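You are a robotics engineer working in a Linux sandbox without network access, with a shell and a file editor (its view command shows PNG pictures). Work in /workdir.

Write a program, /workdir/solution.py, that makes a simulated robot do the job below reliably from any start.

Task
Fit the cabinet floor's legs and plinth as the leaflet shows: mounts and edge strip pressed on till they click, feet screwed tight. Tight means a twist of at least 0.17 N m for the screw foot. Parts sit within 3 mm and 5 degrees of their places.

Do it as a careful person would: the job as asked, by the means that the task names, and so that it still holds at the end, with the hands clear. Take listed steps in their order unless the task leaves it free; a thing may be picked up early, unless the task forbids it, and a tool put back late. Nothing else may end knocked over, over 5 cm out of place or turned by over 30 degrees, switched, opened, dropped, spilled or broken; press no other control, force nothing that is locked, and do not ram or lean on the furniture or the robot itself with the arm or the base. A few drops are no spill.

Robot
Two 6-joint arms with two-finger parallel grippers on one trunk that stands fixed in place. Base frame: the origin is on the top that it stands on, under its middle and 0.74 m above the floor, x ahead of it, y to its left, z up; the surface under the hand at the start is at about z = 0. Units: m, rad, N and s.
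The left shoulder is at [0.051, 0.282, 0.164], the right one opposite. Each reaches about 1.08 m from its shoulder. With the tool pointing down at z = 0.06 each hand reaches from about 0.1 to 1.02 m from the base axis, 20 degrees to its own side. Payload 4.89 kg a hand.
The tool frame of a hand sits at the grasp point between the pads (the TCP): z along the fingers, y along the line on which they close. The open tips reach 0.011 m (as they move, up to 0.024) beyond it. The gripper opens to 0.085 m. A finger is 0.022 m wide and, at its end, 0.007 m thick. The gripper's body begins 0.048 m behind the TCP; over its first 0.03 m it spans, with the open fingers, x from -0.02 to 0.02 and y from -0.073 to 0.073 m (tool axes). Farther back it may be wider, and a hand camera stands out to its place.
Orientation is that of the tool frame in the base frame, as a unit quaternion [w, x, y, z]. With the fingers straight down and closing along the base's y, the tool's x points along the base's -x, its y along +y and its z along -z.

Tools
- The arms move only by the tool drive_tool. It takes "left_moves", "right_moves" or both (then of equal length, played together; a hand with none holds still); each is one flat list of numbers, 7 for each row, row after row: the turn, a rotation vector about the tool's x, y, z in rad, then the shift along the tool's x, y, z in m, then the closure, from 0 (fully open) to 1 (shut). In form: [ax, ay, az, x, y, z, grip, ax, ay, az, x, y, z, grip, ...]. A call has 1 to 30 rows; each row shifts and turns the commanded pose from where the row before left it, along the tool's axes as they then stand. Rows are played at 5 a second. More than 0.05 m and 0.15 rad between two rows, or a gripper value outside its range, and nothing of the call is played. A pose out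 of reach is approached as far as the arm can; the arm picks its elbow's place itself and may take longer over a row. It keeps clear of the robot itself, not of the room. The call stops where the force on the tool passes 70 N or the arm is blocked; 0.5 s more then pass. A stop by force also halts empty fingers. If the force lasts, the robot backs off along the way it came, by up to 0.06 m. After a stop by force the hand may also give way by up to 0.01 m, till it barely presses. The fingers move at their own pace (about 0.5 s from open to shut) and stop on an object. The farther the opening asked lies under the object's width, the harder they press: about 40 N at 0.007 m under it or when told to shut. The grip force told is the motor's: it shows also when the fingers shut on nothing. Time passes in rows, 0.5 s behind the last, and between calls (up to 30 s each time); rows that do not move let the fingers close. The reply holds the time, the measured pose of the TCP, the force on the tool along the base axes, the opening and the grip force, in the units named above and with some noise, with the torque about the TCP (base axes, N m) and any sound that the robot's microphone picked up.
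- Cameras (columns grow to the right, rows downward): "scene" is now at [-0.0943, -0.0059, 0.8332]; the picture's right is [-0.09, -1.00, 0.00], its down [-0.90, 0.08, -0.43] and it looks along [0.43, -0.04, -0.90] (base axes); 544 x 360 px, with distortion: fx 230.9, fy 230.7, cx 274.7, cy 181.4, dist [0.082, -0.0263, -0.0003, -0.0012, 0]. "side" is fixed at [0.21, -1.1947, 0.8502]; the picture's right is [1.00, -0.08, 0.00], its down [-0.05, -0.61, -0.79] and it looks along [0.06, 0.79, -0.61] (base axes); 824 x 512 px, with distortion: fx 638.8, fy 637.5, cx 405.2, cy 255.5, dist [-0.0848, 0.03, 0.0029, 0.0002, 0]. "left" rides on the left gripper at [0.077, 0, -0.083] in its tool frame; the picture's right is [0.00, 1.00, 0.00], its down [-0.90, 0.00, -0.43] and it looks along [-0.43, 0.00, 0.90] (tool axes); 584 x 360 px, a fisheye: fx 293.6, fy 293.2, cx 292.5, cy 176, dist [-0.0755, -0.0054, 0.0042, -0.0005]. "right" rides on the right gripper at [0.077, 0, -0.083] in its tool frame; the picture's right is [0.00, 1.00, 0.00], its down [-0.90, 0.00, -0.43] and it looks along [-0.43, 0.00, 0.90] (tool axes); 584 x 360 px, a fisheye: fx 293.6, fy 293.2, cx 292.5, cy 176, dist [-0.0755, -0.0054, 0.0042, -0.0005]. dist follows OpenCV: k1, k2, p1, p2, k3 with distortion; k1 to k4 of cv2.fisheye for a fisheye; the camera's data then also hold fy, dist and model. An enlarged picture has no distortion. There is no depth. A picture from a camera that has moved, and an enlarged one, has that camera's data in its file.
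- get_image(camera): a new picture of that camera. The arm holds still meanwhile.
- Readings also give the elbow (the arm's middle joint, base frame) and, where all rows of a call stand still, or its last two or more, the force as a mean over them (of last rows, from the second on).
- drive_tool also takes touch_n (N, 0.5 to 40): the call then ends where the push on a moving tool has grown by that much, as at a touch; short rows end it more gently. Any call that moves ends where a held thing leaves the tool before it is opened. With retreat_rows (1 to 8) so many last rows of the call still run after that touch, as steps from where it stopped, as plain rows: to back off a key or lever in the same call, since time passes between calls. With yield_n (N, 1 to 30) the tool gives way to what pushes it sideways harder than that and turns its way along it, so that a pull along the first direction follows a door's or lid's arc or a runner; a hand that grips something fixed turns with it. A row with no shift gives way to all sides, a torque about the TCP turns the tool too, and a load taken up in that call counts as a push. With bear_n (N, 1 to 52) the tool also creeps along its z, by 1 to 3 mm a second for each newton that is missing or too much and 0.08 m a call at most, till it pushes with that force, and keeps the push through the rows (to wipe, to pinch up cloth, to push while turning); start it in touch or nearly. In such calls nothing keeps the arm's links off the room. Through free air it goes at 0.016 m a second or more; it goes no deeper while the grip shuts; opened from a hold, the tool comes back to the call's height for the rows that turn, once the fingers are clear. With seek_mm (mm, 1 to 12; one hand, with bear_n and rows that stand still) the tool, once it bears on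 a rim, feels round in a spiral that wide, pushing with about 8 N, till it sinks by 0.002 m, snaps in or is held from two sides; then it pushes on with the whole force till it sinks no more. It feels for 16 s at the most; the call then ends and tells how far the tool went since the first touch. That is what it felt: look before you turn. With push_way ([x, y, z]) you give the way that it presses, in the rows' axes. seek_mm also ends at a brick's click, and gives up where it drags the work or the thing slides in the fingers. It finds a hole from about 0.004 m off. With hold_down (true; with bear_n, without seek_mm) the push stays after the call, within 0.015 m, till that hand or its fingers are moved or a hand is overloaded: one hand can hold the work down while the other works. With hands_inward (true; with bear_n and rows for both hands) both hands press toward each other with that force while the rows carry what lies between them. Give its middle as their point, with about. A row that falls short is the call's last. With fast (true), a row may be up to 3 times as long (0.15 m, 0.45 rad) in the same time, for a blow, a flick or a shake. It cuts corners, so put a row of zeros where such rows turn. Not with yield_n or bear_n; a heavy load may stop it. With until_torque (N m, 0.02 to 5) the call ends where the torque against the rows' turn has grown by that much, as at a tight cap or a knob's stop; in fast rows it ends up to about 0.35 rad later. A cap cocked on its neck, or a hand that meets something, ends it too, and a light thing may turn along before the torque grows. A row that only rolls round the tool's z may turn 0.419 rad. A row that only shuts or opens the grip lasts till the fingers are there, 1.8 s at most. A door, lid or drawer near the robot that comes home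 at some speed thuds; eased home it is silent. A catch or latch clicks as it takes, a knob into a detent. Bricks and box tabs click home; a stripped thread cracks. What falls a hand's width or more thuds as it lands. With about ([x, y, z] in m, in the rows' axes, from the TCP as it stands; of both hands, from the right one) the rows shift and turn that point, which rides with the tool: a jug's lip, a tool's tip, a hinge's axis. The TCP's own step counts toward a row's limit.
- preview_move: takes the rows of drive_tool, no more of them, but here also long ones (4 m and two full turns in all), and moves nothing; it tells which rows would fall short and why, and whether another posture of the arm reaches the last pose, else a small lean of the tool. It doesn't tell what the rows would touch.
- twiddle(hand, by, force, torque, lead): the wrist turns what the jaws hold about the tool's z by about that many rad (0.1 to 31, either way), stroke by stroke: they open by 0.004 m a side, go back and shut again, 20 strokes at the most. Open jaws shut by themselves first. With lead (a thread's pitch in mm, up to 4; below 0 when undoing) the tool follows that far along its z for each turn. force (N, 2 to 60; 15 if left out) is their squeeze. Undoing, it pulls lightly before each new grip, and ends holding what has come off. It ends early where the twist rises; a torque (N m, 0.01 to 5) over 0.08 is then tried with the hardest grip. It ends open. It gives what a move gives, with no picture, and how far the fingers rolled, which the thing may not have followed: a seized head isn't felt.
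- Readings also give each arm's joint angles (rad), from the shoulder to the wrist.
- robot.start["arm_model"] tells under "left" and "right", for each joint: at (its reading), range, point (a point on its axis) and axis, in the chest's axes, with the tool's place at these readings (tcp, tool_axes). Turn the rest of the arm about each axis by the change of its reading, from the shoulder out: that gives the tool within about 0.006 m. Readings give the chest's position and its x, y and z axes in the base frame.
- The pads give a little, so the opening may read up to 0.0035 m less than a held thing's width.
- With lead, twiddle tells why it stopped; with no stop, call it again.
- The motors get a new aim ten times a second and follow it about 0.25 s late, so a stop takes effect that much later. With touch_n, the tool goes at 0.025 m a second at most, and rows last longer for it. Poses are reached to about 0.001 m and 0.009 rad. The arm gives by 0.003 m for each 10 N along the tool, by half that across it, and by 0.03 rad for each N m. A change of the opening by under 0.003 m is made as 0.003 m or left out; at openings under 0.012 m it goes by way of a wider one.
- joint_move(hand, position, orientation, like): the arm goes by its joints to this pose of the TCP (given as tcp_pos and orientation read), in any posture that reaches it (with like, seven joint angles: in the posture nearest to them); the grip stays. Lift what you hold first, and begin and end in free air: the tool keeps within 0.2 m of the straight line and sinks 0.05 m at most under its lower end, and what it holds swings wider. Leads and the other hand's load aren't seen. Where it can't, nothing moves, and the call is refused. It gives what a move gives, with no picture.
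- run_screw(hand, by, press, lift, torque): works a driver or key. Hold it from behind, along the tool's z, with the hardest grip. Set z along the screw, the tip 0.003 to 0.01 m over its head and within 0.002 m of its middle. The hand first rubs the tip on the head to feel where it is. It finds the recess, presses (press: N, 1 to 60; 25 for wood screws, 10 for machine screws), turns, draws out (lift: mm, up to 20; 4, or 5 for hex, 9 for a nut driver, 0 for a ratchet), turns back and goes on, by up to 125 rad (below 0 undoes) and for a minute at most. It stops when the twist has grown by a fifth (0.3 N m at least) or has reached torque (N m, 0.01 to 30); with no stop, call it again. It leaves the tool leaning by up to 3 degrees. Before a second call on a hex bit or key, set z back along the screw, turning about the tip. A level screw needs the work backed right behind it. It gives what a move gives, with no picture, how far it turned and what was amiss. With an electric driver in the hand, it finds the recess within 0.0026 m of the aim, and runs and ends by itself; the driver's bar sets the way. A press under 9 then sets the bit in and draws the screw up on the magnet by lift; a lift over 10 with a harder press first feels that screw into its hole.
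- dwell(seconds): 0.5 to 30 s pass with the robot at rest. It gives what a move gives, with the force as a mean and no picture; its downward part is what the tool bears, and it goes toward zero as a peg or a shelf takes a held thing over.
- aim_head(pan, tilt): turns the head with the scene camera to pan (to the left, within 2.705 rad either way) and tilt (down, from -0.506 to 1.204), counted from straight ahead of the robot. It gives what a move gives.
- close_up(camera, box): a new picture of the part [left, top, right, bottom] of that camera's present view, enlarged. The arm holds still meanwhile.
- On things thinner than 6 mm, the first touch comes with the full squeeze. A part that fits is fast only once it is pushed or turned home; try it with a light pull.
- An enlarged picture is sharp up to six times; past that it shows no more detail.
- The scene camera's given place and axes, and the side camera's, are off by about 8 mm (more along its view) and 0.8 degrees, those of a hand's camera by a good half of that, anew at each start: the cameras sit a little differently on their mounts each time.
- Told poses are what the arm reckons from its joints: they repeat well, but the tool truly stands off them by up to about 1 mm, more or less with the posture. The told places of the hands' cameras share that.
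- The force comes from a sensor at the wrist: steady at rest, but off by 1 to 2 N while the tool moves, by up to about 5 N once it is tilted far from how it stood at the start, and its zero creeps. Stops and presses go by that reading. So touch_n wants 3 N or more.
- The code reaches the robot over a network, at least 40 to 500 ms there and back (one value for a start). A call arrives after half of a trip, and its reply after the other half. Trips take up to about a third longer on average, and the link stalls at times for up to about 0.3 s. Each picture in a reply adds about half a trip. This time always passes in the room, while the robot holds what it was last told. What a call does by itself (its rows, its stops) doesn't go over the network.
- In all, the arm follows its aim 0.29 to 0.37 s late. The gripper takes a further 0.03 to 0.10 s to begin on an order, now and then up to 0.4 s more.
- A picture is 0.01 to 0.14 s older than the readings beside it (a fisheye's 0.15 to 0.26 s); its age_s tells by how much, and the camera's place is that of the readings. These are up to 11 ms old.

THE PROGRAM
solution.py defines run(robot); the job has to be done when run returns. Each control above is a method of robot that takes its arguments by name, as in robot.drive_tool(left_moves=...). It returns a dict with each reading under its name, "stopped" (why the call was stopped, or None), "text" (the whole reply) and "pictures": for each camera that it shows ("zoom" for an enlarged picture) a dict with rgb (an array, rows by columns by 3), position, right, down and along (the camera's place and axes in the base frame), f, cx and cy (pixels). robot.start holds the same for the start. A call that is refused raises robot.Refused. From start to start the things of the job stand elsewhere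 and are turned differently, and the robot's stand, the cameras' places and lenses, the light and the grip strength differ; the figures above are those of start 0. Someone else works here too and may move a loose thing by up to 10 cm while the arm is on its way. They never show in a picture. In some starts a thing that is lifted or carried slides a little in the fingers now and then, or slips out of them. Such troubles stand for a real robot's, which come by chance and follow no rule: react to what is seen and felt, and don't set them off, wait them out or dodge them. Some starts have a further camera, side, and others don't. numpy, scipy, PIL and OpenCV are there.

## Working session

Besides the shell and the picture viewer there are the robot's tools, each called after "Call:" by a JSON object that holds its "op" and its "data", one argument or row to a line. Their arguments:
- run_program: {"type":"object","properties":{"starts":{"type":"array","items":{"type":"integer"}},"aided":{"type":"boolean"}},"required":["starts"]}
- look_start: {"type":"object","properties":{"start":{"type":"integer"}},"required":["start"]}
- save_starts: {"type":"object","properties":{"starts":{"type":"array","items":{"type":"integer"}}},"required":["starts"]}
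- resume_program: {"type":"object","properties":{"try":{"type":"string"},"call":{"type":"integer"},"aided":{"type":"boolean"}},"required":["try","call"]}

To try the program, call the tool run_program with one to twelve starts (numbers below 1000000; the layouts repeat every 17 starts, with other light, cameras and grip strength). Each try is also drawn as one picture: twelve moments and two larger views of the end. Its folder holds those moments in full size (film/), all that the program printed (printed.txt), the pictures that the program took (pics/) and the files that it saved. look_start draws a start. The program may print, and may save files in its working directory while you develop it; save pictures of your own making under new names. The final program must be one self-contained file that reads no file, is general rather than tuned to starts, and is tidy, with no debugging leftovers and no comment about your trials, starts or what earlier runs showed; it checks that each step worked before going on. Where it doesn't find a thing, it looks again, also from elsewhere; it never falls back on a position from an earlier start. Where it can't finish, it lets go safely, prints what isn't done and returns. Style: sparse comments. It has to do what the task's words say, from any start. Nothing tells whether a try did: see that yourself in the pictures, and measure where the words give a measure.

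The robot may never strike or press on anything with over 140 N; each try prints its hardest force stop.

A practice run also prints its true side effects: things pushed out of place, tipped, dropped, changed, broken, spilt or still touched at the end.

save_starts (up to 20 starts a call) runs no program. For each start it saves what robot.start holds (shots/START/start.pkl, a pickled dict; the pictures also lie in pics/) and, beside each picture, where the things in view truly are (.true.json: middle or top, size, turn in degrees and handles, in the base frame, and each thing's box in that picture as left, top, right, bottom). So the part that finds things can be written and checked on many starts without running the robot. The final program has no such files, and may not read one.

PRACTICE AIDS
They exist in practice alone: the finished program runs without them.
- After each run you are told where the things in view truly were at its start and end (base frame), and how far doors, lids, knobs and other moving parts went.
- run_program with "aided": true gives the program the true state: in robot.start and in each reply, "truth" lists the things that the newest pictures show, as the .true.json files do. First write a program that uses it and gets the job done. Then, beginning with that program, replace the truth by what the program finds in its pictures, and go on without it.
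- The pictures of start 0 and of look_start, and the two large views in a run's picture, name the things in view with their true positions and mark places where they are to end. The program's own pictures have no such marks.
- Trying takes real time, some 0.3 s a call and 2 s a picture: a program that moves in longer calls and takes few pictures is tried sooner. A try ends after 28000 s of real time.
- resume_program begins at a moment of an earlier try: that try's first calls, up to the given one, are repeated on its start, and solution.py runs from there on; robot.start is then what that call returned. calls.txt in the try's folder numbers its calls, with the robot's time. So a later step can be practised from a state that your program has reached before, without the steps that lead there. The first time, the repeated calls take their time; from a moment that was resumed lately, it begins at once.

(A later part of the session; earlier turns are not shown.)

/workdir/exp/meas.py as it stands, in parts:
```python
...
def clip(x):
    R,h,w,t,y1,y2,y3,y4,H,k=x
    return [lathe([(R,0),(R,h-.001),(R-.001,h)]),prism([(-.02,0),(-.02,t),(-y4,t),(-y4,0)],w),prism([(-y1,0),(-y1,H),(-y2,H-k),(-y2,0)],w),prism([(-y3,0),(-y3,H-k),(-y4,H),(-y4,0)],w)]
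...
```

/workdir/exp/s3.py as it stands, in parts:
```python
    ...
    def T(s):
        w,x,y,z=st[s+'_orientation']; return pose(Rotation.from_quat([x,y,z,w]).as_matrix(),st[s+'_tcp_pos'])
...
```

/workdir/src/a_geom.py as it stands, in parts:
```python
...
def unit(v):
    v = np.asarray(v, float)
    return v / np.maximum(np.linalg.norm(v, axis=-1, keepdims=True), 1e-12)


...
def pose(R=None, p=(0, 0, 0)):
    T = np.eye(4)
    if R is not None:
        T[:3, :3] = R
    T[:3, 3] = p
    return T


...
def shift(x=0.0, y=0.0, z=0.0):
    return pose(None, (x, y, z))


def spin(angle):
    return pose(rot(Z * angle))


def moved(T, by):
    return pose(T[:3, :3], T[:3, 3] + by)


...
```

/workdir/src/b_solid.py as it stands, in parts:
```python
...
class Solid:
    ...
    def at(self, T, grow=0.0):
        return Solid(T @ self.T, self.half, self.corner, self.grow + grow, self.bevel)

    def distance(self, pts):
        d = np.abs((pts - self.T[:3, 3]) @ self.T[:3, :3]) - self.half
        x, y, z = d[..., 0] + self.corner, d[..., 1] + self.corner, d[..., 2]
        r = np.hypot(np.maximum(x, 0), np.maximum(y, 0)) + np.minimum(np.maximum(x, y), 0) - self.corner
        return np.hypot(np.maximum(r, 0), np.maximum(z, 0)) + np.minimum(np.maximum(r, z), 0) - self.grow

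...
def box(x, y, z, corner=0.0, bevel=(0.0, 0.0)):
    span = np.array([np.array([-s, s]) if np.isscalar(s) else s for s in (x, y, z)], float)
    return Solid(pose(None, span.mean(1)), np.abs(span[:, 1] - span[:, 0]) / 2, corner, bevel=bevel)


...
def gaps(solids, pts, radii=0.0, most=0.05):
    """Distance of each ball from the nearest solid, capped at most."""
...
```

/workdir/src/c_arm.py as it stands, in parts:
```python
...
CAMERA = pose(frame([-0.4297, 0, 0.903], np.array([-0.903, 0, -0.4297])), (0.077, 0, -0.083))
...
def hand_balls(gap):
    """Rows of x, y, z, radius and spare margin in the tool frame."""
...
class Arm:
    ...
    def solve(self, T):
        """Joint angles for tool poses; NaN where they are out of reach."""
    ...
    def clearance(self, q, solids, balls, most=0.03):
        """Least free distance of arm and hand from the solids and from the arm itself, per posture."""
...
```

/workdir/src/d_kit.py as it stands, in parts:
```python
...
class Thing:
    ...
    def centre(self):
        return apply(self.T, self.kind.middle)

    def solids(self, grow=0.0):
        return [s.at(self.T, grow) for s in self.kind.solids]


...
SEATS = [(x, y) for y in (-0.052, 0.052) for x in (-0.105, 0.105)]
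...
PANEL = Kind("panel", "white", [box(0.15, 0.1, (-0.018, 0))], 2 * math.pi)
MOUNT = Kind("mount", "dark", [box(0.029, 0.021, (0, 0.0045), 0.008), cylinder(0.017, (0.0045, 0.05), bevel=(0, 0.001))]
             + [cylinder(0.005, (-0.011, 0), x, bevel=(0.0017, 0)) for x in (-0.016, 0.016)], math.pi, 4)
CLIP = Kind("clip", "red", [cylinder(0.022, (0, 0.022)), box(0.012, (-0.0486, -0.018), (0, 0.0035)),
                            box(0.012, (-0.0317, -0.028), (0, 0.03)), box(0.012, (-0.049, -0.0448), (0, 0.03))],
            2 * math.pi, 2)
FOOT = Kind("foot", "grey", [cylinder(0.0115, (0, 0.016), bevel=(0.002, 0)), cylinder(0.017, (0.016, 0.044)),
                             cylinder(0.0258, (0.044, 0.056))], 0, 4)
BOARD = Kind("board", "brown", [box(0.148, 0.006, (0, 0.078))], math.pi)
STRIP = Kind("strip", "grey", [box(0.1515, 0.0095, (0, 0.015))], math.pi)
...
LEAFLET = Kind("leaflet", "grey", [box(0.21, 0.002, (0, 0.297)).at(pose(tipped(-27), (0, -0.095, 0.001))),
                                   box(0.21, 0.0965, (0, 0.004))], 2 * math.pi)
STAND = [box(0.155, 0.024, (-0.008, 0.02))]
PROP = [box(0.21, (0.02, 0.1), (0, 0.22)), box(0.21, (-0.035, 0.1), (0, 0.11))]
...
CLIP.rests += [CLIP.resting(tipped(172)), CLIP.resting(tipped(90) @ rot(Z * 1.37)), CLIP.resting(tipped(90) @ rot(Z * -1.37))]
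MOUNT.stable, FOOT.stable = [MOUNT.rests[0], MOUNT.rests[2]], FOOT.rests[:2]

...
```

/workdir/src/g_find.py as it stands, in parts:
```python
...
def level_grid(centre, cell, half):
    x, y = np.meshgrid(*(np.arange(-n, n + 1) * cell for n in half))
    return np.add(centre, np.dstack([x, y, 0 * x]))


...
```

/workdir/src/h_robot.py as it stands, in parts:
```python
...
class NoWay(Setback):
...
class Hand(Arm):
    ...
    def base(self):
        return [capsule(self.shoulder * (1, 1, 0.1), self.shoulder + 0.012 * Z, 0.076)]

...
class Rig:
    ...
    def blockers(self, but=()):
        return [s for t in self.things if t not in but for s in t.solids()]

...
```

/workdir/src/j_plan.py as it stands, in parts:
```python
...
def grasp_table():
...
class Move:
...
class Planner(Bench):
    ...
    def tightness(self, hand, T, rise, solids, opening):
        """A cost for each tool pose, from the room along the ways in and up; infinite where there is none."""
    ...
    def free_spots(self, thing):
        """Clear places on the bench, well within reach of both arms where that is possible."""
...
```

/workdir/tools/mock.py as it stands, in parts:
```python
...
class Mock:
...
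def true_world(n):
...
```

```bash
cd /workdir && cat src/i_survey.py src/j_plan.py exp/p1.py tools/mock.py tools/dev.py tools/build.py tools/lay.py
```

```text
# ---------------------------------------------------------------- getting to know the bench

LOOSE = np.array([0.02, 0.02, 0.06, 0.006, 0.006, 0.0015])


class Bench(Rig):
    def of(self, kind):
        return [t for t in self.things if t.kind is kind]

    def overview(self, hand, x, y, height=0.48):
        along = unit(-Z + 0.8 * (0.38 - x) * X * (x < 0.38))
        q = hand.solve(pose(frame(along, np.cross(along, -Y)), (x, hand.sign * y, height)) @ inv(CAMERA))[0]
        if hand.clearance(q, self.solids(hand), hand.balls())[0] > 0.02:
            try:
                self.travel(hand, q)
                self.note(hand.picture())
            except NoWay:
                pass

    def gather(self, kind, views, least=0.72):
        """Adds the things of a kind that the views show, and tells whether all are known now."""
        missing = kind.count - len(self.of(kind))
        if missing > 0:
            for thing in find(kind, views, self.top, self.things, missing)[:missing]:
                if thing.score > least:
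                    thing.views = facing_views(thing, views)
                    self.things.append(thing)
        return len(self.of(kind)) >= kind.count

    def survey(self):
        # Until the tall things are known, the hands stay high and the shoulders do not swing outward.
        self.fixtures = [box(2, 2, (0, 0.07)), box((0.42, 1), 0.6, (0, 0.28))]
        limits = [hand.low[0] for hand in self.hands]
        for hand in self.hands:
            hand.low[0] = min(hand.q[0] - 0.05, -0.3)
            hand.move(moved(hand.T, Z * max(0.38 - hand.T[2, 3], 0.02)), 0.045, 0)
        for places in ((0.43, 0.33), (0.25, 0.1)), ((0.55, 0.12), (0.36, 0.22, 0.6)), ((0.3, -0.05), (0.55, 0.4)):
            for hand in sorted(self.hands, key=lambda h: -h.sign * h.T[1, 3]):
                for place in places:
                    self.overview(hand, *place)
            self.top = find_bench(self.views)
            if all([self.gather(kind, self.views, 0.62) for kind in (PANEL, BOARD, LEAFLET)]):
                break
        if not self.of(PANEL):
            raise Setback("the panel was not found")
        self.panel = self.of(PANEL)[0]
        self.face_front()
        self.fixtures = [s.at(t.T) for kind, solids in ((BOARD, STAND), (LEAFLET, PROP)) for t in self.of(kind) for s in solids]
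        self.fixtures.append(box(2, 2, (0, 0.07)))
        for hand, limit in zip(self.hands, limits):
            hand.low[0] = limit
        for hand in sorted(self.hands, key=lambda h: h.sign * h.T[1, 3]):
            self.circle_panel(hand)
            self.overview(hand, 0.6, 0.45, 0.45)
            self.overview(hand, 0.28, 0.64, 0.45)
        self.fixtures.pop()
        self.calibrate()

    def face_front(self):
        """Turns the panel's frame so that the printed arrow points along its -y."""
        arrow = level_grid((0, -0.032, 0), 0.004, (3, 4)).reshape(-1, 3)
        blue = [sum((sample(v.colour("blue"), uv) * sample(v.open, uv)).sum()
                    for v in self.views for uv in [v.project(apply(self.panel.T, arrow * side))]) for side in (1, -1)]
        if blue[1] > blue[0]:
            self.panel.T = self.panel.T @ spin(math.pi)

    def circle_panel(self, hand):
        """Pictures of the panel with the wrist rolled and leaning, which show how the camera sits."""
        centre = self.panel.T[:3, 3]
        places = [centre + (x, y, z) for z in (0.19, 0.24, 0.3) for x, y in ((0, 0), (0.05, 0), (0.05, -0.06 * hand.sign))]
        postures = np.repeat(hand.solve([pose(frame(-Z, Y), p) for p in places])[:, None], 15, 1)
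        postures[..., 5] = np.linspace(-2.1, 2.1, 15)
        free = hand.clearance(postures.reshape(-1, 6), self.solids(hand), hand.balls()).reshape(-1, 15).min(1) > 0.015
        if free.any():
            postures = postures[free][0][::1 if hand.q[5] < 0 else -1]
            self.travel(hand, postures[0], postures[3::3])
            self.note(hand.picture())
            for _ in range(2):
                hand.roll((postures[0] - postures[7])[5] * hand.sign, rest=2)
                self.note(hand.picture())
        leaning = LOOK_TURNS[LOOK_TURNS[:, 2, 2] > -0.8]
        for _ in range(1 if free.any() else 3):
            self.look(centre + 0.06 * Z, 0.22, [hand], self.views[-2:], turns=leaning)

    def calibrate(self):
        eyes = [hand.eye for hand in self.hands]
        for reach in 0.014, 0.004:
            fit([self.panel], self.views, self.blockers([self.panel]), LOOSE, reach, eyes=eyes)
            for view in self.views:
                view.mask()
        self.top = find_bench(self.views)
        for board in self.of(BOARD):
            fit([board], facing_views(board, self.views), self.blockers([board]), LOOSE)


# ---------------------------------------------------------------- choosing grasps

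class Grasps:
    """Tool poses in a thing's frame, all of one width, that keep the hand off the rest of the thing."""

    def __init__(self, kind, width, specs):
        poses, costs = [], []
        for point, across, lean, depth, cost in specs:
            closing = heading(math.radians(across))
            approach = rot(closing * math.radians(lean)) @ -Z
            for flip in 1, -1:
                poses.append(pose(frame(approach, flip * closing), point - approach * (tip_reach(width) - depth)))
                costs.append(cost)
        T, keep = np.array(poses), True
        for back, spare in (0, 0.003), (0.012, 0.006), (0.024, 0.006), (0.04, 0.006):
            balls = hand_balls(width + spare)
            pts = (balls[:, :3] - back * Z) @ T[:, :3, :3].transpose(0, 2, 1) + T[:, None, :3, 3]
            keep &= gaps(kind.solids, pts, balls[:, 3], 0.002).min(1) > 0
        self.width, self.T, self.cost = width, T[keep], np.array(costs)[keep]


def corner_drop(lean, depth=0.009):
    """How far a leaning fingertip's corner lies beyond the point that is gripped."""
    return depth * abs(math.cos(math.radians(lean))) + 0.011 * math.sin(math.radians(lean))


def grasp_table():
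    around = range(0, 360, 15)
    long_ways = lambda z, depth: [((x, 0, z), 90, lean, depth, 12 * abs(x)) for x in np.arange(-0.09, 0.1, 0.03)
                                  for lean in (0, 20, -20, 40, -40)]
    return {
        MOUNT: [Grasps(MOUNT, 0.034, [((0, 0, 0.0055 + corner_drop(lean)), a, lean, 0.009, 0.3 * abs(math.sin(math.radians(a))))
                                      for a in around for lean in (0, 15, 28, 38, 46, 54, 62, 75, 90)]
                       + [((0, 0, 0.034), a, lean, 0.009, 0.5) for a in around for lean in (60, 75, 90, 105, 120, 135)])],
        CLIP: [Grasps(CLIP, 0.044, [((0, 0, min(0.004 + corner_drop(lean), 0.017)), a, lean, 0.009, 0.2 * abs(math.sin(math.radians(a))))
                                    for a in around for lean in (0, 20, 40)])],
        FOOT: [Grasps(FOOT, 0.0516, [((0, 0, 0.05), a, lean, 0.013, 0.6 * (lean > 0)) for a in around
                                     for lean in (0, 20, 35, 50, 70)]),
               Grasps(FOOT, 0.034, [((0, 0, 0.043 - corner_drop(lean)), a, lean, 0.009, 1) for a in around
                                    for lean in (90, 110, 120, 130, 140)])],
        BOARD: [Grasps(BOARD, 0.012, long_ways(0.064, 0.012))],
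        STRIP: [Grasps(STRIP, 0.019, [((x, 0, 0.0035 + corner_drop(abs(lean), 0.006)), a, lean, 0.006, cost)
                                      for (x, _, _), a, lean, _, cost in long_ways(0, 0)])],
    }


class Move:
    def __init__(self, cost, hand, thing, grasp, width, opening, target):
        self.cost, self.hand, self.thing, self.grasp = cost, hand, thing, grasp
        self.width, self.opening, self.target = width, opening, target


def awkwardness(T):
    """Grows as the tool leans and as its camera sinks to the bench."""
    return np.arccos(np.clip(-T[:, 2, 2], -1, 1)) ** 2 + 1.2 * np.maximum(0.45 - T[:, 2, :3] @ unit(CAMERA[:3, 3]), 0)


STAND_OFF, LIFT = 0.07, 0.08


class Planner(Bench):
    def __init__(self, robot):
        super().__init__(robot)
        self.grasps = grasp_table()

    def tightness(self, hand, T, rise, solids, opening):
        """A cost for each tool pose, from the room along the ways in and up; infinite where there is none."""
        balls, cost, first = hand_balls(opening), np.zeros(len(T)), hand.solve(T)
        least = np.where(np.isnan(first[:, 0]), -1, 0.012)
        for back, up in (0, 0), (0.02, 0), (0, 0.025), (0.045, 0), (0, rise / 2), (STAND_OFF, 0), (0, rise):
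            live = np.flatnonzero(least > 0.0015)
            P = T[live].copy()
            P[:, :3, 3] += up * Z - back * P[:, :3, 2]
            q = hand.solve(P)
            free = hand.clearance(q, solids, balls, 0.012)
            least[live] = np.minimum(least[live], np.where(np.abs(q - first[live]).max(1) < 1, free, -1))
        return np.where(least > 0.0015, 0.003 / np.maximum(least, 0.0015), np.inf)

    def moves(self, thing, targets, rise, but=(), most=1):
        """The best ways to carry a thing to one of the target poses in a single grasp."""
        out, targets = [], np.array(targets)
        for hand, family in ((h, f) for h in self.hands for f in self.grasps[thing.kind]):
            solids = self.solids(hand, [thing, *but])
            picks = thing.T @ family.T
            places = targets[:, None] @ family.T
            live = np.flatnonzero((picks[:, 2, 2] < -0.25) & (places[:, :, 2, 2] < -0.4).any(0))
            if not len(live):
                continue
            picks, places = picks[live], places[:, live].reshape(-1, 4, 4)
            spare = np.array([0.014, 0.007])
            room = np.array([self.tightness(hand, picks, LIFT, solids, family.width + s) + 0.006 / s for s in spare])
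            q, p = hand.solve(picks), hand.solve(places).reshape(len(targets), -1, 6)
            cost = family.cost[live] + room.min(0) + awkwardness(picks) + 0.04 * np.abs(q - hand.q).sum(1)
            cost = cost + awkwardness(places).reshape(p.shape[:2]) + 0.04 * np.abs(p - q).sum(2)
            if thing.kind is FOOT:
                cost -= 0.12 * hand.sign * p[..., 5]
            cost = np.where(np.isfinite(cost) & (places[:, 2, 2] < -0.4).reshape(cost.shape), cost, np.inf).ravel()
            order, found = np.argsort(cost)[:np.isfinite(cost).sum()], []
            for first in range(0, min(len(order), 1200), 120):
                part = order[first:first + 120]
                total = cost[part] + self.tightness(hand, places[part], rise, solids, family.width + 0.008)
                found += [(c, *divmod(k, len(live))) for c, k in zip(total, part) if np.isfinite(c)]
                if len({target for _, target, _ in found}) >= most:
                    break
            best = {target: (c, k) for c, target, k in sorted(found, reverse=True)}
            out += [Move(c, hand, thing, family.T[live[k]], family.width, family.width + spare[room[:, k].argmin()],
                         targets[target]) for target, (c, k) in best.items()]
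        return sorted(out, key=lambda m: m.cost)[:most]

    def free_spots(self, thing):
        """Clear places on the bench, well within reach of both arms where that is possible."""
        grid = level_grid((0.42, 0, 0.012), 0.02, (10, 30)).reshape(-1, 3)
        solids = self.blockers([thing]) + self.fixtures + [s for hand in self.hands for s in hand.base()]
        room = np.minimum(gaps(solids, grid, most=0.14), -self.top.distance(grid))
        worth, spots = np.where(room > thing.kind.radius + 0.025, room - 0.05 * np.abs(grid[:, 1]), -1), []
        while len(spots) < 3 and worth.max() > 0:
            spots.append(grid[worth.argmax()] * (1, 1, 0))
            worth[np.linalg.norm(grid - spots[-1], axis=1) < 0.2] = -1
        return spots

    def detour(self, thing, targets, rise):
        """A move that sets the thing down elsewhere so that it can then be carried to a target."""
        kind, options = thing.kind, []
        for rest in kind.stable:
            poses = [moved(spin(k * math.pi / 6) @ rest, spot) for spot in self.free_spots(thing) for k in range(12)]
            for move in self.moves(thing, poses, LIFT, most=6) if poses else []:
                onward = self.moves(Thing(kind, move.target), targets, rise, [thing])
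                options.append((move.cost + (onward[0].cost if onward else 20 - 5 * move.target[2, 2]), move))
        return min(options, key=lambda o: o[0])[1] if options else None
import sys; sys.path[:0]=['tools']
from mock import *
for n in map(int,sys.argv[1:]):
    P=Planner(Mock(n)); P.things=true_world(n); P.panel=P.of(PANEL)[0]; P.top=box((-0.15,0.8),(-0.7,0.58),1)
    P.fixtures=[s.at(t.T) for kind, solids in ((BOARD, STAND), (LEAFLET, PROP)) for t in P.of(kind) for s in solids]
    o=[]; t0=time.time(); done=[]
    for kind,rels,spins,rise in ((MOUNT,[shift(x,y) for x,y in SEATS],2,0.1),(CLIP,[shift(x,y,0.0045) for x,y in SEATS[:2]],1,0.12),(FOOT,[shift(x,y,0.034) for x,y in SEATS],24,0.1),(BOARD,[shift(0,-0.0902,0.008)],2,0.1),(STRIP,[shift(0,-0.0902,0.0735)],2,0.08)):
        o.append('|'+kind.name[0])
        for rel in sorted(rels,key=lambda r:-min(np.linalg.norm((P.panel.T@r)[:2,3]-h.shoulder[:2]) for h in P.hands)):
            targets=[P.panel.T@rel@spin(2*math.pi*k/spins) for k in range(spins)]
            for tr in range(4):
                loose=[t for t in P.of(kind) if t not in done]
                M=sorted([m for t in loose for m in P.moves(t,targets,rise)],key=lambda m:m.cost); direct=bool(M)
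                if not M: M=[m for m in [P.detour(t,targets,rise) for t in loose[:1]] if m]
                if not M: o.append('FAIL(%s)'%[ (t.centre()*1000).astype(int).tolist() for t in loose]); break
                m=M[0]; ln=lambda T:round(math.degrees(math.acos(min(1,-T[2,2]))))
                o.append(('' if direct else 'D')+m.hand.side[0]+'%.1f'%m.cost+('(%d,%d)'%(ln(m.thing.T@m.grasp),ln(m.target@m.grasp)) if ln(m.thing.T@m.grasp)+ln(m.target@m.grasp)>3 else '')+('n' if m.opening-m.width<0.01 else ''))
                m.thing.T=m.target
                if direct: done.append(m.thing); break
    print(n,'%.0fs'%(time.time()-t0),' '.join(o),flush=True)
"""Kinematic stand-in for the robot, with the things at their true places."""
import sys; sys.path[:0]=['/workdir/tools']
from dev import *
class Mock:
    def __init__(s,n):
        s.start=pickle.load(open(f'/workdir/shots/{n}/start.pkl','rb')); s.r=dict(s.start); s.A={k:Arm(k,s.start) for k in('left','right')}
        s.T={k:s.A[k].tool(np.delete(s.start[k+'_joint angles'],2)) for k in s.A}; s.r['stopped']=None
    def drive_tool(s,**kw):
        for k in s.A:
            rows=np.reshape(kw.get(k+'_moves',[]),(-1,7)); assert len(rows)<=30
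            if not len(rows): continue
            for r in rows:
                assert (np.linalg.norm(r[:3])<=0.15 or (np.abs(r[[0,1,3,4,5]]).max()==0 and abs(r[2])<0.419)) and np.linalg.norm(r[3:6])<=0.05,r
                s.T[k]=s.T[k]@pose(rot(r[:3]),r[3:6]); s.r['time']+=0.2
            a=s.A[k]; lo,hi=a.low.copy(),a.high.copy(); a.low=lo-0.08; a.high=hi+0.08; q=a.solve(s.T[k])[0]; a.low,a.high=lo,hi; assert not np.isnan(q[0]); s.r['time']+=0.8
            s.r[k+'_joint angles']=np.insert(q,2,0); s.r[k+'_tcp_pos']=s.T[k][:3,3]; s.r[k+'_orientation']=np.roll(Rotation.from_matrix(s.T[k][:3,:3]).as_quat(),1); s.r[k+'_finger_gap']=FULL_GAP*(1-rows[-1,6])
        return dict(s.r)
    def get_image(s,camera):
        p=dict(s.start['pictures'][camera]); C=s.T[camera]@CAMERA; p.update(position=C[:3,3],right=C[:3,0],down=C[:3,1],along=C[:3,2]); s.r['time']+=0.4
        return dict(stopped=None,pictures={camera:p})
def true_world(n):
    tr=truth(n); TH=true_things(tr); b=[t for t in TH if t.kind is BOARD][0]; y0=b.T[1,3]-0.21
    if n==6: x0=0.25
    else: x0=0.3
    TH+=[Thing(BLOCK,flat_pose(x0,y0+s*0.333,0,0)) for s in(1,-1)]
    for t in tr:
        for K in (LEAFLET,CARTON):
            if K.name in t['name'] and not any(u.kind is K for u in TH): TH.append(Thing(K,flat_pose(*t['centre'][:2],0,math.radians(t['yaw']))))
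    return TH
import sys,os; sys.path[:0]=['/workdir/tools']
from data import *
from mont import mont
import build; globals().update(build.load())
from lay import truth
KINDS={'cabinet':PANEL,'leg mount':MOUNT,'plinth clip':CLIP,'screw foot':FOOT,'plinth board':BOARD,'plinth edge':STRIP}
def true_things(tr):
    out=[]
    for t in tr:
        for k,K in KINDS.items():
            if t['name'].startswith(k):
                T=flat_pose(*t['centre'],math.radians(t['yaw']))@pose(tipped(t['tilt']))@shift(*-K.middle)
                if not any(o.kind is K and np.linalg.norm(o.centre()-t['centre'])<0.012 for o in out): out.append(Thing(K,T))
    return out
def robot_mask(arms,q,side,gap=FULL_GAP):
    out=[capsule((0,0,0),(-0.1,0,0.85),0.045),capsule((0,0,0.01),(0,0,0.08),0.05)]
    for s,a in arms.items():
        T,links=a.links(q[s])
        out+=[capsule(p[0],r[0],rad*0.85) for p,r,rad in links[:9 if s!=side else 6]]+[capsule(a.shoulder*(1,1,0.1),a.shoulder,0.065)]
        b=ROUGH_HAND if s!=side else hand_balls(gap)
        out+=[Solid(T[0]@shift(*r[:3]),(0,0,0),grow=r[3]) for r in b if r[0]<0.04 or s!=side]
    return out
def survey_views(n,d):
    st=pickle.load(open(f'/workdir/shots/{n%17}/start.pkl','rb')); arms={s:Arm(s,st) for s in('left','right')}; eyes={s:Eye() for s in arms}
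    V=[View(p,eyes[p['side']],robot_mask(arms,p['q'],p['side'])) for p in d['views']]
    for v,p in zip(V,d['views']): v.tag=p['tag']
    return V,eyes
def draw(v,things,others=(),z=1,mask=True):
    im=np.clip(v.rgb,0,255); 
    if mask: im=im*(1-(1-v.open[...,None])*np.array([0.5,0.5,0]))+(1-v.open[...,None])*np.array([0,0,50])
    im=cv2.resize(np.clip(im,0,255).astype(np.uint8),None,fx=z,fy=z,interpolation=cv2.INTER_CUBIC)
    for t in things:
        pts,n=outline(t,v,list(others)+[s for o in things if o is not t for s in o.solids()])
        for u in (v.project(pts)+0.5)*z-0.5: cv2.circle(im,np.int32(u*8),7,(0,255,0) if t.kind.colour in('dark','red','brown') else (255,0,255),-1,cv2.LINE_AA,3)
    return im
def calibrated(n,d):
    st=pickle.load(open(f'/workdir/shots/{n%17}/start.pkl','rb')); arms={s:Arm(s,st) for s in('left','right')}; eyes={s:Eye() for s in arms}
    for s,T in pickle.load(open('/workdir/exp/eyes.pkl','rb'))[n].items(): eyes[s].T=T
    V=[View(p,eyes[p['side']],robot_mask(arms,p['q'],p['side'])) for p in d['views']]
    for v,p in zip(V,d['views']): v.tag=p['tag']
    return V
def ortho(V,z,x=(-0.1,0.85),y=(-0.75,0.75),res=0.001,grid=0.05):
    gy,gx=np.meshgrid(np.arange(y[1],y[0],-res),np.arange(x[1],x[0],-res)); P=np.dstack([gx,gy,0*gx+z]); acc=0; W=1e-9
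    for v in V:
        uv=v.project(P); w=sample(v.open,uv)*(0.4/np.linalg.norm(P-v.T[:3,3],axis=2))**12*((v.T[2,3]-z)/np.linalg.norm(P-v.T[:3,3],axis=2))**20
        acc=acc+sample(v.rgb,uv)*w[...,None]; W=W+w[...,None]
    im=(acc/W).astype(np.uint8)
    if grid:
        for a in np.arange(math.ceil(x[0]/grid)*grid,x[1],grid):
            r=int(round((x[1]-a)/res)); im[min(r,len(im)-1),::4]=(0,0,255); cv2.putText(im,'%d'%round(a*1000),(0,r),0,0.35,(0,0,255))
        for b in np.arange(math.ceil(y[0]/grid)*grid,y[1],grid):
            c=int(round((y[1]-b)/res)); im[::4,min(c,im.shape[1]-1)]=(0,0,255); cv2.putText(im,'%d'%round(b*1000),(c,10),0,0.35,(0,0,255))
    return im
def plan_picture(V,things,bench=None,res=0.0025,x=(-0.1,0.85),y=(-0.85,0.85)):
    im=ortho(V,0.02,x,y,res,0); px=lambda p: np.int32(np.column_stack([(y[1]-p[:,1])/res,(x[1]-p[:,0])/res]))
    if bench is not None: cv2.polylines(im,[cv2.convexHull(px(bench.corners()))],True,(255,255,0))
    for t in things:
        for c in t.kind.corners: cv2.polylines(im,[cv2.convexHull(px(apply(t.T,c)))],True,(255,0,255))
        cv2.putText(im,t.kind.name[:2]+('%d'%(100*t.score) if hasattr(t,'score') else ''),px(t.centre()[None])[0]+(8,-8),0,0.4,(0,0,255))
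    return im
import glob,sys
def source(extra=(), upto='zz'):
    files=[f for f in sorted(glob.glob('/workdir/src/*.py')) if f.split('/')[-1][0]<=upto]
    return ''.join(open(f).read() for f in files+list(extra))
def load(upto='zz', extra=()):
    ns={}
    for f in [f for f in sorted(glob.glob('/workdir/src/*.py')) if f.split('/')[-1][0]<=upto]+list(extra):
        exec(compile(open(f).read(),f,'exec'),ns)
    return ns
if __name__=='__main__':
    upto=sys.argv[1] if len(sys.argv)>1 else 'zz'
    open('/workdir/solution.py','w').write(source(sys.argv[2:],upto))
import json,glob,pickle,sys
import numpy as np
def truth(n):
    seen={}
    out=[]
    for f in sorted(glob.glob(f'/workdir/shots/{n}/pics/*.true.json')):
        for t in json.load(open(f))['things']:
            k=(t['name'],tuple(t['centre']))
            if k not in seen: seen[k]=1; out.append(t)
    return out
if __name__=='__main__':
    for n in range(17):
        T=truth(n); s=pickle.load(open(f'/workdir/shots/{n}/start.pkl','rb'))
        print(n,list(s['pictures']),s['left_tcp_pos'],s['right_tcp_pos'])
        for nm in sorted({t['name'] for t in T}):
            print('   ',nm[:14].ljust(14),' '.join('(%d,%d,%d y%d t%d)'%(*[round(1000*v) for v in t['centre']],t['yaw'],t['tilt']) for t in T if t['name']==nm))
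```

View /workdir/start0/pics/000_scene.png

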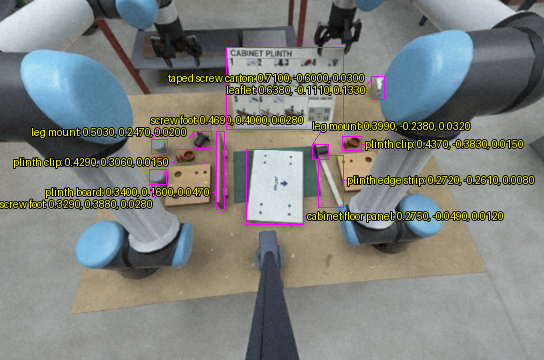

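```bash
cd /workdir && cat > exp/p2.py <<'EOF'
import sys; sys.path[:0]=['tools']
from mock import *
n=int(sys.argv[1])
P=Planner(Mock(n)); P.things=true_world(n); P.panel=P.of(PANEL)[0]; P.top=box((-0.15,0.8),(-0.7,0.58),1)
P.fixtures=[s.at(t.T) for kind, solids in ((BOARD, STAND), (LEAFLET, PROP)) for t in P.of(kind) for s in solids]
fam=P.grasps[MOUNT][0]
lean=np.round(np.degrees(np.arccos(-fam.T[:,2,2]))); acr=np.round(np.degrees(np.arctan2(fam.T[:,1,1],fam.T[:,0,1])))%180
print({l:sorted(set(acr[lean==l].astype(int).tolist())) for l in sorted(set(lean))})
for t in P.of(MOUNT):
    print('mount',(t.centre()*1000).astype(int),'axis',t.T[:3,2].round(2),'x',t.T[:3,0].round(2))
    for h in P.hands:
        picks=t.T@fam.T; solids=P.solids(h,[t])
        ok=(picks[:,2,2]<-0.25); reach=~np.isnan(h.solve(picks)[:,0])
        room=P.tightness(h,picks,LIFT,solids,fam.width+0.007)
        onlyroom=P.tightness(h,picks,LIFT,ROOM,fam.width+0.007)
        f=lambda m:sorted(set((int(l),int(a)) for l,a in zip(lean[m],acr[m]) if l<66))
        print('  ',h.side,'reach',f(ok&reach)[:0],(ok&reach).sum(),'room-only',f(ok&np.isfinite(onlyroom)),'all',f(ok&np.isfinite(room)))
print(P.free_spots(P.of(MOUNT)[0]))
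EOF
OMP_NUM_THREADS=1 python exp/p2.py 0; python tools/lay.py | head -30
```

```text
{np.float64(0.0): [0, 15, 30, 45, 60, 75, 90, 105, 120, 135, 150, 165], np.float64(15.0): [0, 15, 30, 45, 60, 75, 90, 105, 120, 135, 150, 165], np.float64(28.0): [0, 15, 30, 45, 60, 75, 90, 105, 120, 135, 150, 165], np.float64(38.0): [0, 15, 30, 45, 60, 75, 90, 105, 120, 135, 150, 165], np.float64(46.0): [0, 15, 30, 45, 60, 75, 90, 105, 120, 135, 150, 165], np.float64(54.0): [0, 15, 30, 45, 60, 75, 90, 105, 120, 135, 150, 165], np.float64(60.0): [0, 15, 30, 45, 60, 75, 90, 105, 120, 135, 150, 165], np.float64(62.0): [0, 15, 30, 45, 60, 75, 90, 105, 120, 135, 150, 165], np.float64(75.0): [0, 15, 30, 45, 60, 75, 90, 105, 120, 135, 150, 165], np.float64(90.0): [0, 15, 30, 45, 60, 75, 90, 105, 120, 135, 150, 165], np.float64(105.0): [0, 15, 30, 45, 60, 75, 90, 105, 120, 135, 150, 165]}
mount [503 247  20] axis [-0.83  0.56 -0.09] x [-0.56 -0.83  0.  ]
   left reach [] 179 room-only [(54, 0), (60, 0), (62, 0)] all [(54, 0), (60, 0), (62, 0)]
   right reach [] 132 room-only [(54, 0), (60, 0), (62, 0)] all [(54, 0), (60, 0), (62, 0)]
mount [ 172 -380   20] axis [-0.99  0.05 -0.09] x [-0.05 -1.    0.  ]
   left reach [] 144 room-only [] all []
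   right reach [] 22 room-only [] all []
mount [226 416  19] axis [-0.27  0.96 -0.09] x [-0.96 -0.28  0.  ]
   left reach [] 89 room-only [] all []
   right reach [] 56 room-only [] all []
mount [ 399 -238   32] axis [ 0.12 -0.99  0.  ] x [0.99 0.12 0.  ]
   left reach [] 112 room-only [(62, 15)] all []
   right reach [] 156 room-only [(28, 0), (28, 15), (28, 30), (28, 150), (28, 165), (38, 0), (38, 15), (38, 30), (38, 135), (38, 150), (38, 165), (46, 0), (46, 15), (46, 135), (46, 150), (46, 165), (54, 0), (54, 15), (54, 135), (54, 150), (54, 165), (60, 0), (60, 15), (60, 135), (60, 150), (60, 165), (62, 0), (62, 15), (62, 135), (62, 150), (62, 165)] all [(38, 0), (46, 0), (54, 0), (60, 0), (60, 15), (60, 165), (62, 0)]
[array([0.62, 0.26, 0.  ]), array([ 0.54, -0.52,  0.  ]), array([0.6 , 0.46, 0.  ])]
0 ['scene', 'right', 'left', 'side'] [0.6594, 0.2449, 0.25] [0.6533, -0.2818, 0.2712]
    cabinet floor  (275,-49,12 y-8 t0)
    leaflet        (638,-111,133 y-95 t0)
    leg mount      (503,247,20 y-124 t95) (172,-380,20 y-93 t95) (226,416,20 y-164 t95) (399,-238,32 y7 t90)
    plinth board   (340,160,47 y0 t0)
    plinth clip    (429,306,15 y-164 t0) (437,-383,15 y-164 t0)
    plinth edge st (272,-261,8 y-170 t0)
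    screw foot     (469,400,28 y24 t0) (369,-521,28 y119 t0) (329,388,28 y80 t0) (223,-479,28 y49 t0)
    taped screw ca (710,-600,30 y-98 t0)
1 ['scene', 'right', 'left', 'side'] [0.4724, -0.0429, 0.2862] [0.4868, -0.4822, 0.3184]
    cabinet floor  (228,-171,12 y-13 t0)
    leaflet        (633,-103,133 y-89 t0)
    leg mount      (344,301,20 y1 t95) (298,-362,20 y89 t95) (444,280,20 y-171 t95) (195,-359,20 y-73 t95)
    plinth board   (340,60,47 y0 t0)
    plinth clip    (479,163,15 y53 t0) (513,-504,15 y-83 t0)
    plinth edge st (488,-268,8 y-92 t0)
    screw foot     (108,225,28 y17 t0) (192,-579,28 y51 t180) (196,158,28 y142 t0) (343,-594,28 y52 t0)
    taped screw ca (710,-700,30 y-98 t0)
2 ['scene', 'right', 'left', 'side'] [0.4574, 0.5422, 0.295] [0.4747, 0.0267, 0.3041]
    cabinet floor  (199,160,12 y-84 t1)
    leaflet        (629,91,133 y-93 t0)
    leg mount      (387,245,23 y-96 t95) (145,-176,20 y-82 t95) (174,549,20 y49 t95) (438,102,23 y-3 t95)
    plinth board   (340,360,47 y0 t0)
    plinth clip    (546,557,15 y31 t0) (510,-227,15 y22 t0)
    plinth edge st (351,-70,8 y-2 t0)
    screw foot     (403,472,28 y117 t0) (229,-292,28 y-164 t0) (472,297,28 y107 t0) (340,-335,28 y-26 t0)
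3 ['scene', 'right', 'left', 'side'] [0.5607, 0.0178, 0.2489] [0.4281, -0.8368, 0.2944]
    cabinet floor  (330,-150,12 y-90 t0)
    leaflet        (630,-78,133 y-93 t0)
    leg mount      (510,215,20 y164 t95) (204,-392,20 y107 t95) (172,176,20 y108 t95) (504,-415,20 y149 t95)Exception ignored on flushing sys.stdout:
BrokenPipeError: [Errno 32] Broken pipe
```

```bash
cd /workdir && python - <<'EOF'
s=open('src/j_plan.py').read()
a=s.index('class Move:')
s=s[:a]+'''class Move:
    """One carry: a hand takes a thing in a grasp and brings it to a target pose."""

    def __init__(self, cost, hand, thing, grasp, width, opening, target):
        self.cost, self.hand, self.thing, self.grasp = cost, hand, thing, grasp
        self.width, self.opening, self.target, self.final = width, opening, target, True


def awkwardness(T):
    """Grows as the tool leans and as its camera sinks to the bench."""
    lean = np.arccos(np.clip(-T[..., 2, 2], -1, 1))
    return lean ** 2 + 1.2 * np.maximum(0.45 - T[..., 2, :3] @ unit(CAMERA[:3, 3]), 0) + np.where(lean > 1.15, np.inf, 0)


STAND_OFF, LIFT = 0.07, 0.08


class Planner(Bench):
    def __init__(self, robot):
        super().__init__(robot)
        self.grasps = grasp_table()

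    def tightness(self, hand, T, rise, solids, opening):
        """A cost for each tool pose, from the room along the ways in and up; infinite where there is none."""
        balls, first = hand_balls(opening), hand.solve(T)
        least = np.where(np.isnan(first[:, 0]), -1, 0.012)
        for back, up in (0, 0), (0.02, 0), (0, 0.025), (0.045, 0), (0, rise / 2), (STAND_OFF, 0), (0, rise):
            live = np.flatnonzero(least > 0.0015)
            P = T[live].copy()
            P[:, :3, 3] += up * Z - back * P[:, :3, 2]
            q = hand.solve(P)
            free = hand.clearance(q, solids, balls, 0.012)
            least[live] = np.minimum(least[live], np.where(np.abs(q - first[live]).max(1) < 1, free, -1))
        return np.where(least > 0.0015, 0.003 / np.maximum(least, 0.0015), np.inf)

    def holds(self, hand, thing, family, poses, costs, rise, spare=0.008):
        """Adds to each grasp's cost that of holding the thing so at each pose; only the cheapest are checked."""
        T = np.array(poses)[:, None] @ family.T
        cost = costs + awkwardness(T)
        live = np.isfinite(cost)
        q = hand.solve(T[live])
        effort = 0.03 * np.abs(q - hand.q).sum(1) + 0.1 * (3 - hand.sign * q[:, 5]) * (thing.kind is FOOT and rise > LIFT)
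        cost[live] += np.nan_to_num(effort, nan=np.inf)
        cost[cost.argsort(1).argsort(1) >= max(500 // len(T), 5)] = np.inf
        live = np.isfinite(cost)
        cost[live] += self.tightness(hand, T[live], rise, self.solids(hand, [thing]), family.width + spare)
        return cost

    def moves(self, thing, targets, rise=LIFT):
        """For each target pose, the best way to carry the thing there in one grasp, or None."""
        best, spares = [None] * len(targets), (0.014, 0.007)
        for hand, family in ((h, f) for h in self.hands for f in self.grasps[thing.kind]):
            picks = np.vstack([self.holds(hand, thing, family, [thing.T], family.cost + 0.006 / s, LIFT, s) for s in spares])
            costs = self.holds(hand, thing, family, targets, picks.min(0), rise)
            for n, (k, cost) in enumerate(zip(costs.argmin(1), costs.min(1))):
                if cost < (best[n].cost if best[n] else np.inf):
                    opening = family.width + spares[picks[:, k].argmin()]
                    best[n] = Move(cost, hand, thing, family.T[k], family.width, opening, targets[n])
        return best

    def free_spots(self, thing):
        """Clear places on the bench, the roomiest first."""
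        grid = level_grid((0.42, 0, 0.012), 0.02, (12, 34)).reshape(-1, 3)
        solids = self.blockers([thing]) + self.fixtures + [s for hand in self.hands for s in hand.base()]
        room = np.minimum(gaps(solids, grid, most=0.12), -self.top.distance(grid) - 0.03)
        worth, spots = np.where(room > thing.kind.radius + 0.015, room + 0.1 - 0.05 * np.abs(grid[:, 1]), -1), []
        while len(spots) < 6 and worth.max() > 0:
            spots.append(grid[worth.argmax()] * (1, 1, 0))
            worth[np.linalg.norm(grid - spots[-1], axis=1) < 0.12] = -1
        return spots

    def detour(self, thing, targets, rise):
        """A move that sets the thing down elsewhere, from where it is easier to carry to a target."""
        poses = [moved(spin(k * math.pi / 6) @ rest, spot) for spot in self.free_spots(thing)
                 for rest in thing.kind.stable for k in range(12)]
        moves = [m for m in self.moves(thing, poses) if m] if poses else []
        if not moves:
            return None
        onward = np.array([20 - 5 * m.target[2, 2] for m in moves])
        for hand, family in ((h, f) for h in self.hands for f in self.grasps[thing.kind]):
            costs = self.holds(hand, thing, family, targets, family.cost + 0.4, rise).min(0)
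            onward = np.minimum(onward, self.holds(hand, thing, family, [m.target for m in moves], costs, LIFT, 0.014).min(1))
        for move, rest in zip(moves, onward):
            move.cost, move.final = move.cost + rest, False
        return min(moves, key=lambda m: m.cost)

    def plan(self, things, targets, rise):
        """The next move toward bringing one of the things to one of the targets."""
        moves = [m for thing in things for m in self.moves(thing, targets, rise) if m]
        for thing in things:
            if min([m.cost for m in moves if m.final] + [m.cost - 3 for m in moves if not m.final], default=9) > 3.5:
                moves += filter(None, [self.detour(thing, targets, rise)])
        if not moves:
            raise NoWay(f"no way was found to move a {things[0].kind.name}")
        return min(moves, key=lambda m: m.cost)
'''
s=s.replace("for lean in (90, 110, 120, 130, 140)])],","for lean in (90, 110, 120, 130, 140, 160, 180)])],")
open('src/j_plan.py','w').write(s)
s=open('src/d_kit.py').read()
s=s.replace("MOUNT.stable, FOOT.stable = [MOUNT.rests[0], MOUNT.rests[2]], FOOT.rests[:2]","MOUNT.stable, FOOT.stable = [MOUNT.rests[0], MOUNT.rests[2]], FOOT.rests")
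open('src/d_kit.py','w').write(s)
EOF
cat > exp/p1.py <<'EOF'
import sys; sys.path[:0]=['tools']
from mock import *
for n in map(int,sys.argv[1:]):
    P=Planner(Mock(n)); P.things=true_world(n); P.panel=P.of(PANEL)[0]; P.top=box((-0.15,0.8),(-0.8,0.8),1)
    P.fixtures=[s.at(t.T) for kind, solids in ((BOARD, STAND), (LEAFLET, PROP)) for t in P.of(kind) for s in solids]
    o=[]; t0=time.time(); done=[]
    for kind,rels,spins,rise in ((MOUNT,[shift(x,y) for x,y in SEATS],2,0.09),(CLIP,[shift(x,y,0.0045) for x,y in SEATS[:2]],1,0.12),(FOOT,[shift(x,y,0.034) for x,y in SEATS],24,0.1),(BOARD,[shift(0,-0.0902,0.008)],2,0.1),(STRIP,[shift(0,-0.0902,0.0735)],2,0.08)):
        o.append('|'+kind.name[0])
        for rel in sorted(rels,key=lambda r:-min(np.linalg.norm((P.panel.T@r)[:2,3]-h.shoulder[:2]) for h in P.hands)):
            targets=[P.panel.T@rel@spin(2*math.pi*k/spins) for k in range(spins)]
            for tr in range(4):
                loose=[t for t in P.of(kind) if t not in done]
                try: m=P.plan(loose,targets,rise)
                except (NoWay,IndexError): o.append('FAIL(%s)'%[ (t.centre()*1000).astype(int).tolist() for t in loose]); break
                ln=lambda T:round(math.degrees(math.acos(min(1,-T[2,2]))))
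                o.append(('' if m.final else 'D%d'%ln(-m.target))+m.hand.side[0]+'%.1f'%m.cost+('(%d,%d)'%(ln(m.thing.T@m.grasp),ln(m.target@m.grasp)) if ln(m.thing.T@m.grasp)+ln(m.target@m.grasp)>3 else '')+('n' if m.opening-m.width<0.01 else ''))
                m.thing.T=m.target
                if m.final: done.append(m.thing); break
            else: o.append('LOOP')
    print(n,'%.0fs'%(time.time()-t0),' '.join(o),flush=True)
EOF
export OMP_NUM_THREADS=1; (python exp/p1.py 0 1 2 3 4 5 6 7 8 > /tmp/a.txt 2>&1 &  python exp/p1.py 9 10 11 12 13 14 15 16 > /tmp/b.txt 2>&1; wait); cat /tmp/a.txt /tmp/b.txt
```

```text
0 4s |m l3.2(33,62) r3.4(30,60) FAIL([[172, -380, 20], [226, 416, 19]]) FAIL([[172, -380, 20], [226, 416, 19]]) |c r1.6 l1.4 |f l1.1 l1.2 r1.2 r2.1(20,20) |b l1.1 |s l1.6
1 6s |m l3.4(41,54) D32l3.3(20,43) l1.4(17,15) D32r3.6(41,22) l1.4(17,15) FAIL([[195, -359, 20]]) |c r1.6 l1.4 |f l1.1 r1.2 r1.2 D180r27.4(20,20) D72l23.3(60,48) l2.7(52,20) |b l1.0 |s l1.6
2 6s |m r3.0(33,61) D32l3.7(5,58) l1.5(17,14) r3.3(41,53) D32r4.1(49,14) r1.4(17,16) |c r1.7 D0l3.2 r1.6 |f l1.2 r1.2 r1.2 r2.1(20,19) |b r1.1 |s r1.6
3 5s |m l3.3(57,38) D32l3.3(20,43) l1.4(17,15) D32r3.7(5,58) r1.5(17,15) FAIL([[204, -392, 19]]) |c r1.6 l1.4 |f l1.1 r1.1 r1.2 r2.1(20,20) |b l1.1 |s l1.6
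4 7s |m l3.2(33,62) D32l3.4(22,44) l1.4(17,15) D32l4.1(5,58) l1.4(17,15) D95r25.0(18,18) D32l3.3(20,43) l1.4(17,15) |c r1.6 r1.6 |f l1.1 r1.1 r1.2 r2.0(20,20) |b l1.1 |s r1.6
5 7s |m l3.3(57,38) D32r4.2(16,59) r1.4(17,15) D32r3.2(20,43) l1.4(17,15) D32l3.4(33,30) l1.4(17,15) |c l1.6 l1.7 |f r1.2 r1.2 r1.2 l2.7(35,35) |b l1.1 |s r2.2(20,20)
6 6s |m D32r3.5(20,43) r1.5(18,15) D32l4.2(23,59) l1.5(18,15) D32l4.2(16,59) l1.4(17,15) FAIL([[110, 82, 19]]) |c l1.7 r1.6 |f r1.1 l1.2 l3.0(38,35) D72r24.0(48,48) r2.7(52,20) |b l1.1 |s l1.6
7 6s |m D32r4.2(5,58) l1.8(15,28) r4.3(33,62)n D32r4.4(16,59) l1.5(17,15) FAIL([[218, -387, 26]]) |c l1.6 r2.0(20,20) |f l1.1 r1.1 l1.2 l1.2 |b l1.1 |s l1.6
8 7s |m l2.7(52,28) D32r3.2(20,43) r1.5(17,15) D32l3.2(20,43) l1.4(17,15) D32l3.3(15,43) l1.4(17,15) |c r1.6 l1.6 |f l1.1 r1.2 l1.1 r2.6(35,35) |b l1.1 |s r1.6
9 6s |m l1.4 D32r3.5(5,58) r1.4(17,13) D32l3.6(9,58) l1.4(17,13) FAIL([[285, 437, 19]]) |c l1.6 r3.1n |f l1.1 r2.0(20,18) r2.8(37,33) D180l27.1 D72l23.3(50,58) l2.8(22,49) |b l1.1 |s r1.6
10 6s |m l3.4(49,46) D32r3.9(20,43) r1.5(17,15) D32l4.7(16,59)n l1.4(17,15) D32r4.5(16,59) l1.5(17,15) |c l1.6 r2.4n |f l1.1 r1.1 l1.1 r2.0(20,20) |b l1.1 |s l2.2n
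11 5s |m l1.5(11,15) D32r3.3(41,22) r1.4(17,15) l3.2(33,62) FAIL([[170, -338, 19]]) |c l1.6 r1.4 |f r1.1 l1.2 r1.2 l2.6(35,35) |b r1.1 |s FAIL([[225, -150, 8]])
12 6s |m l1.5(15,15) D32r3.5(5,58) r1.4(17,15) D32l3.3(20,43) l1.4(17,15) D32r3.2(20,43) r1.4(17,15) |c l1.6 r1.7 |f l1.1 r1.2 r1.2 l6.3(50,50) |b l1.1 |s r1.6
13 6s |m l3.2(33,62) l3.6(33,62) D32r4.3(16,59) r1.4(17,15) D32r3.4(20,43) r1.4(17,15) |c r1.6 r1.6 |f l1.2 r2.0(20,20) l3.6(40,35) D72l22.3(48,48) l2.9(22,50) |b l1.1 |s r1.6
14 7s |m l1.4 l1.9(10,38) D32r4.5(16,59) r1.4(17,15) D32r3.3(20,43) r1.4(17,15) |c l1.6 r1.8(20,20) |f r1.1 l1.2 r2.6(52,20) D180r27.4(20,20) D72r23.3(50,58) r3.0(22,50) |b l1.0 |s l1.8
15 5s |m l1.5(15,15) D32r3.9(20,43)n r1.4(17,15) FAIL([[146, 313, 20], [194, -211, 19]]) FAIL([[146, 313, 20], [194, -211, 19]]) |c r1.6 FAIL([[304, 627, 15]]) |f r1.1 r1.2 l1.2 l2.7(35,35) |b l1.1 |s r1.6
16 5s |m r1.6(18,15) r3.3(41,54) D32r3.2(20,43) r1.4(17,15) FAIL([[186, 388, 20]]) |c r1.6 l1.6 |f l1.2 l1.2 l2.0(20,20) l2.1(20,20) |b l1.1 |s r2.1
```

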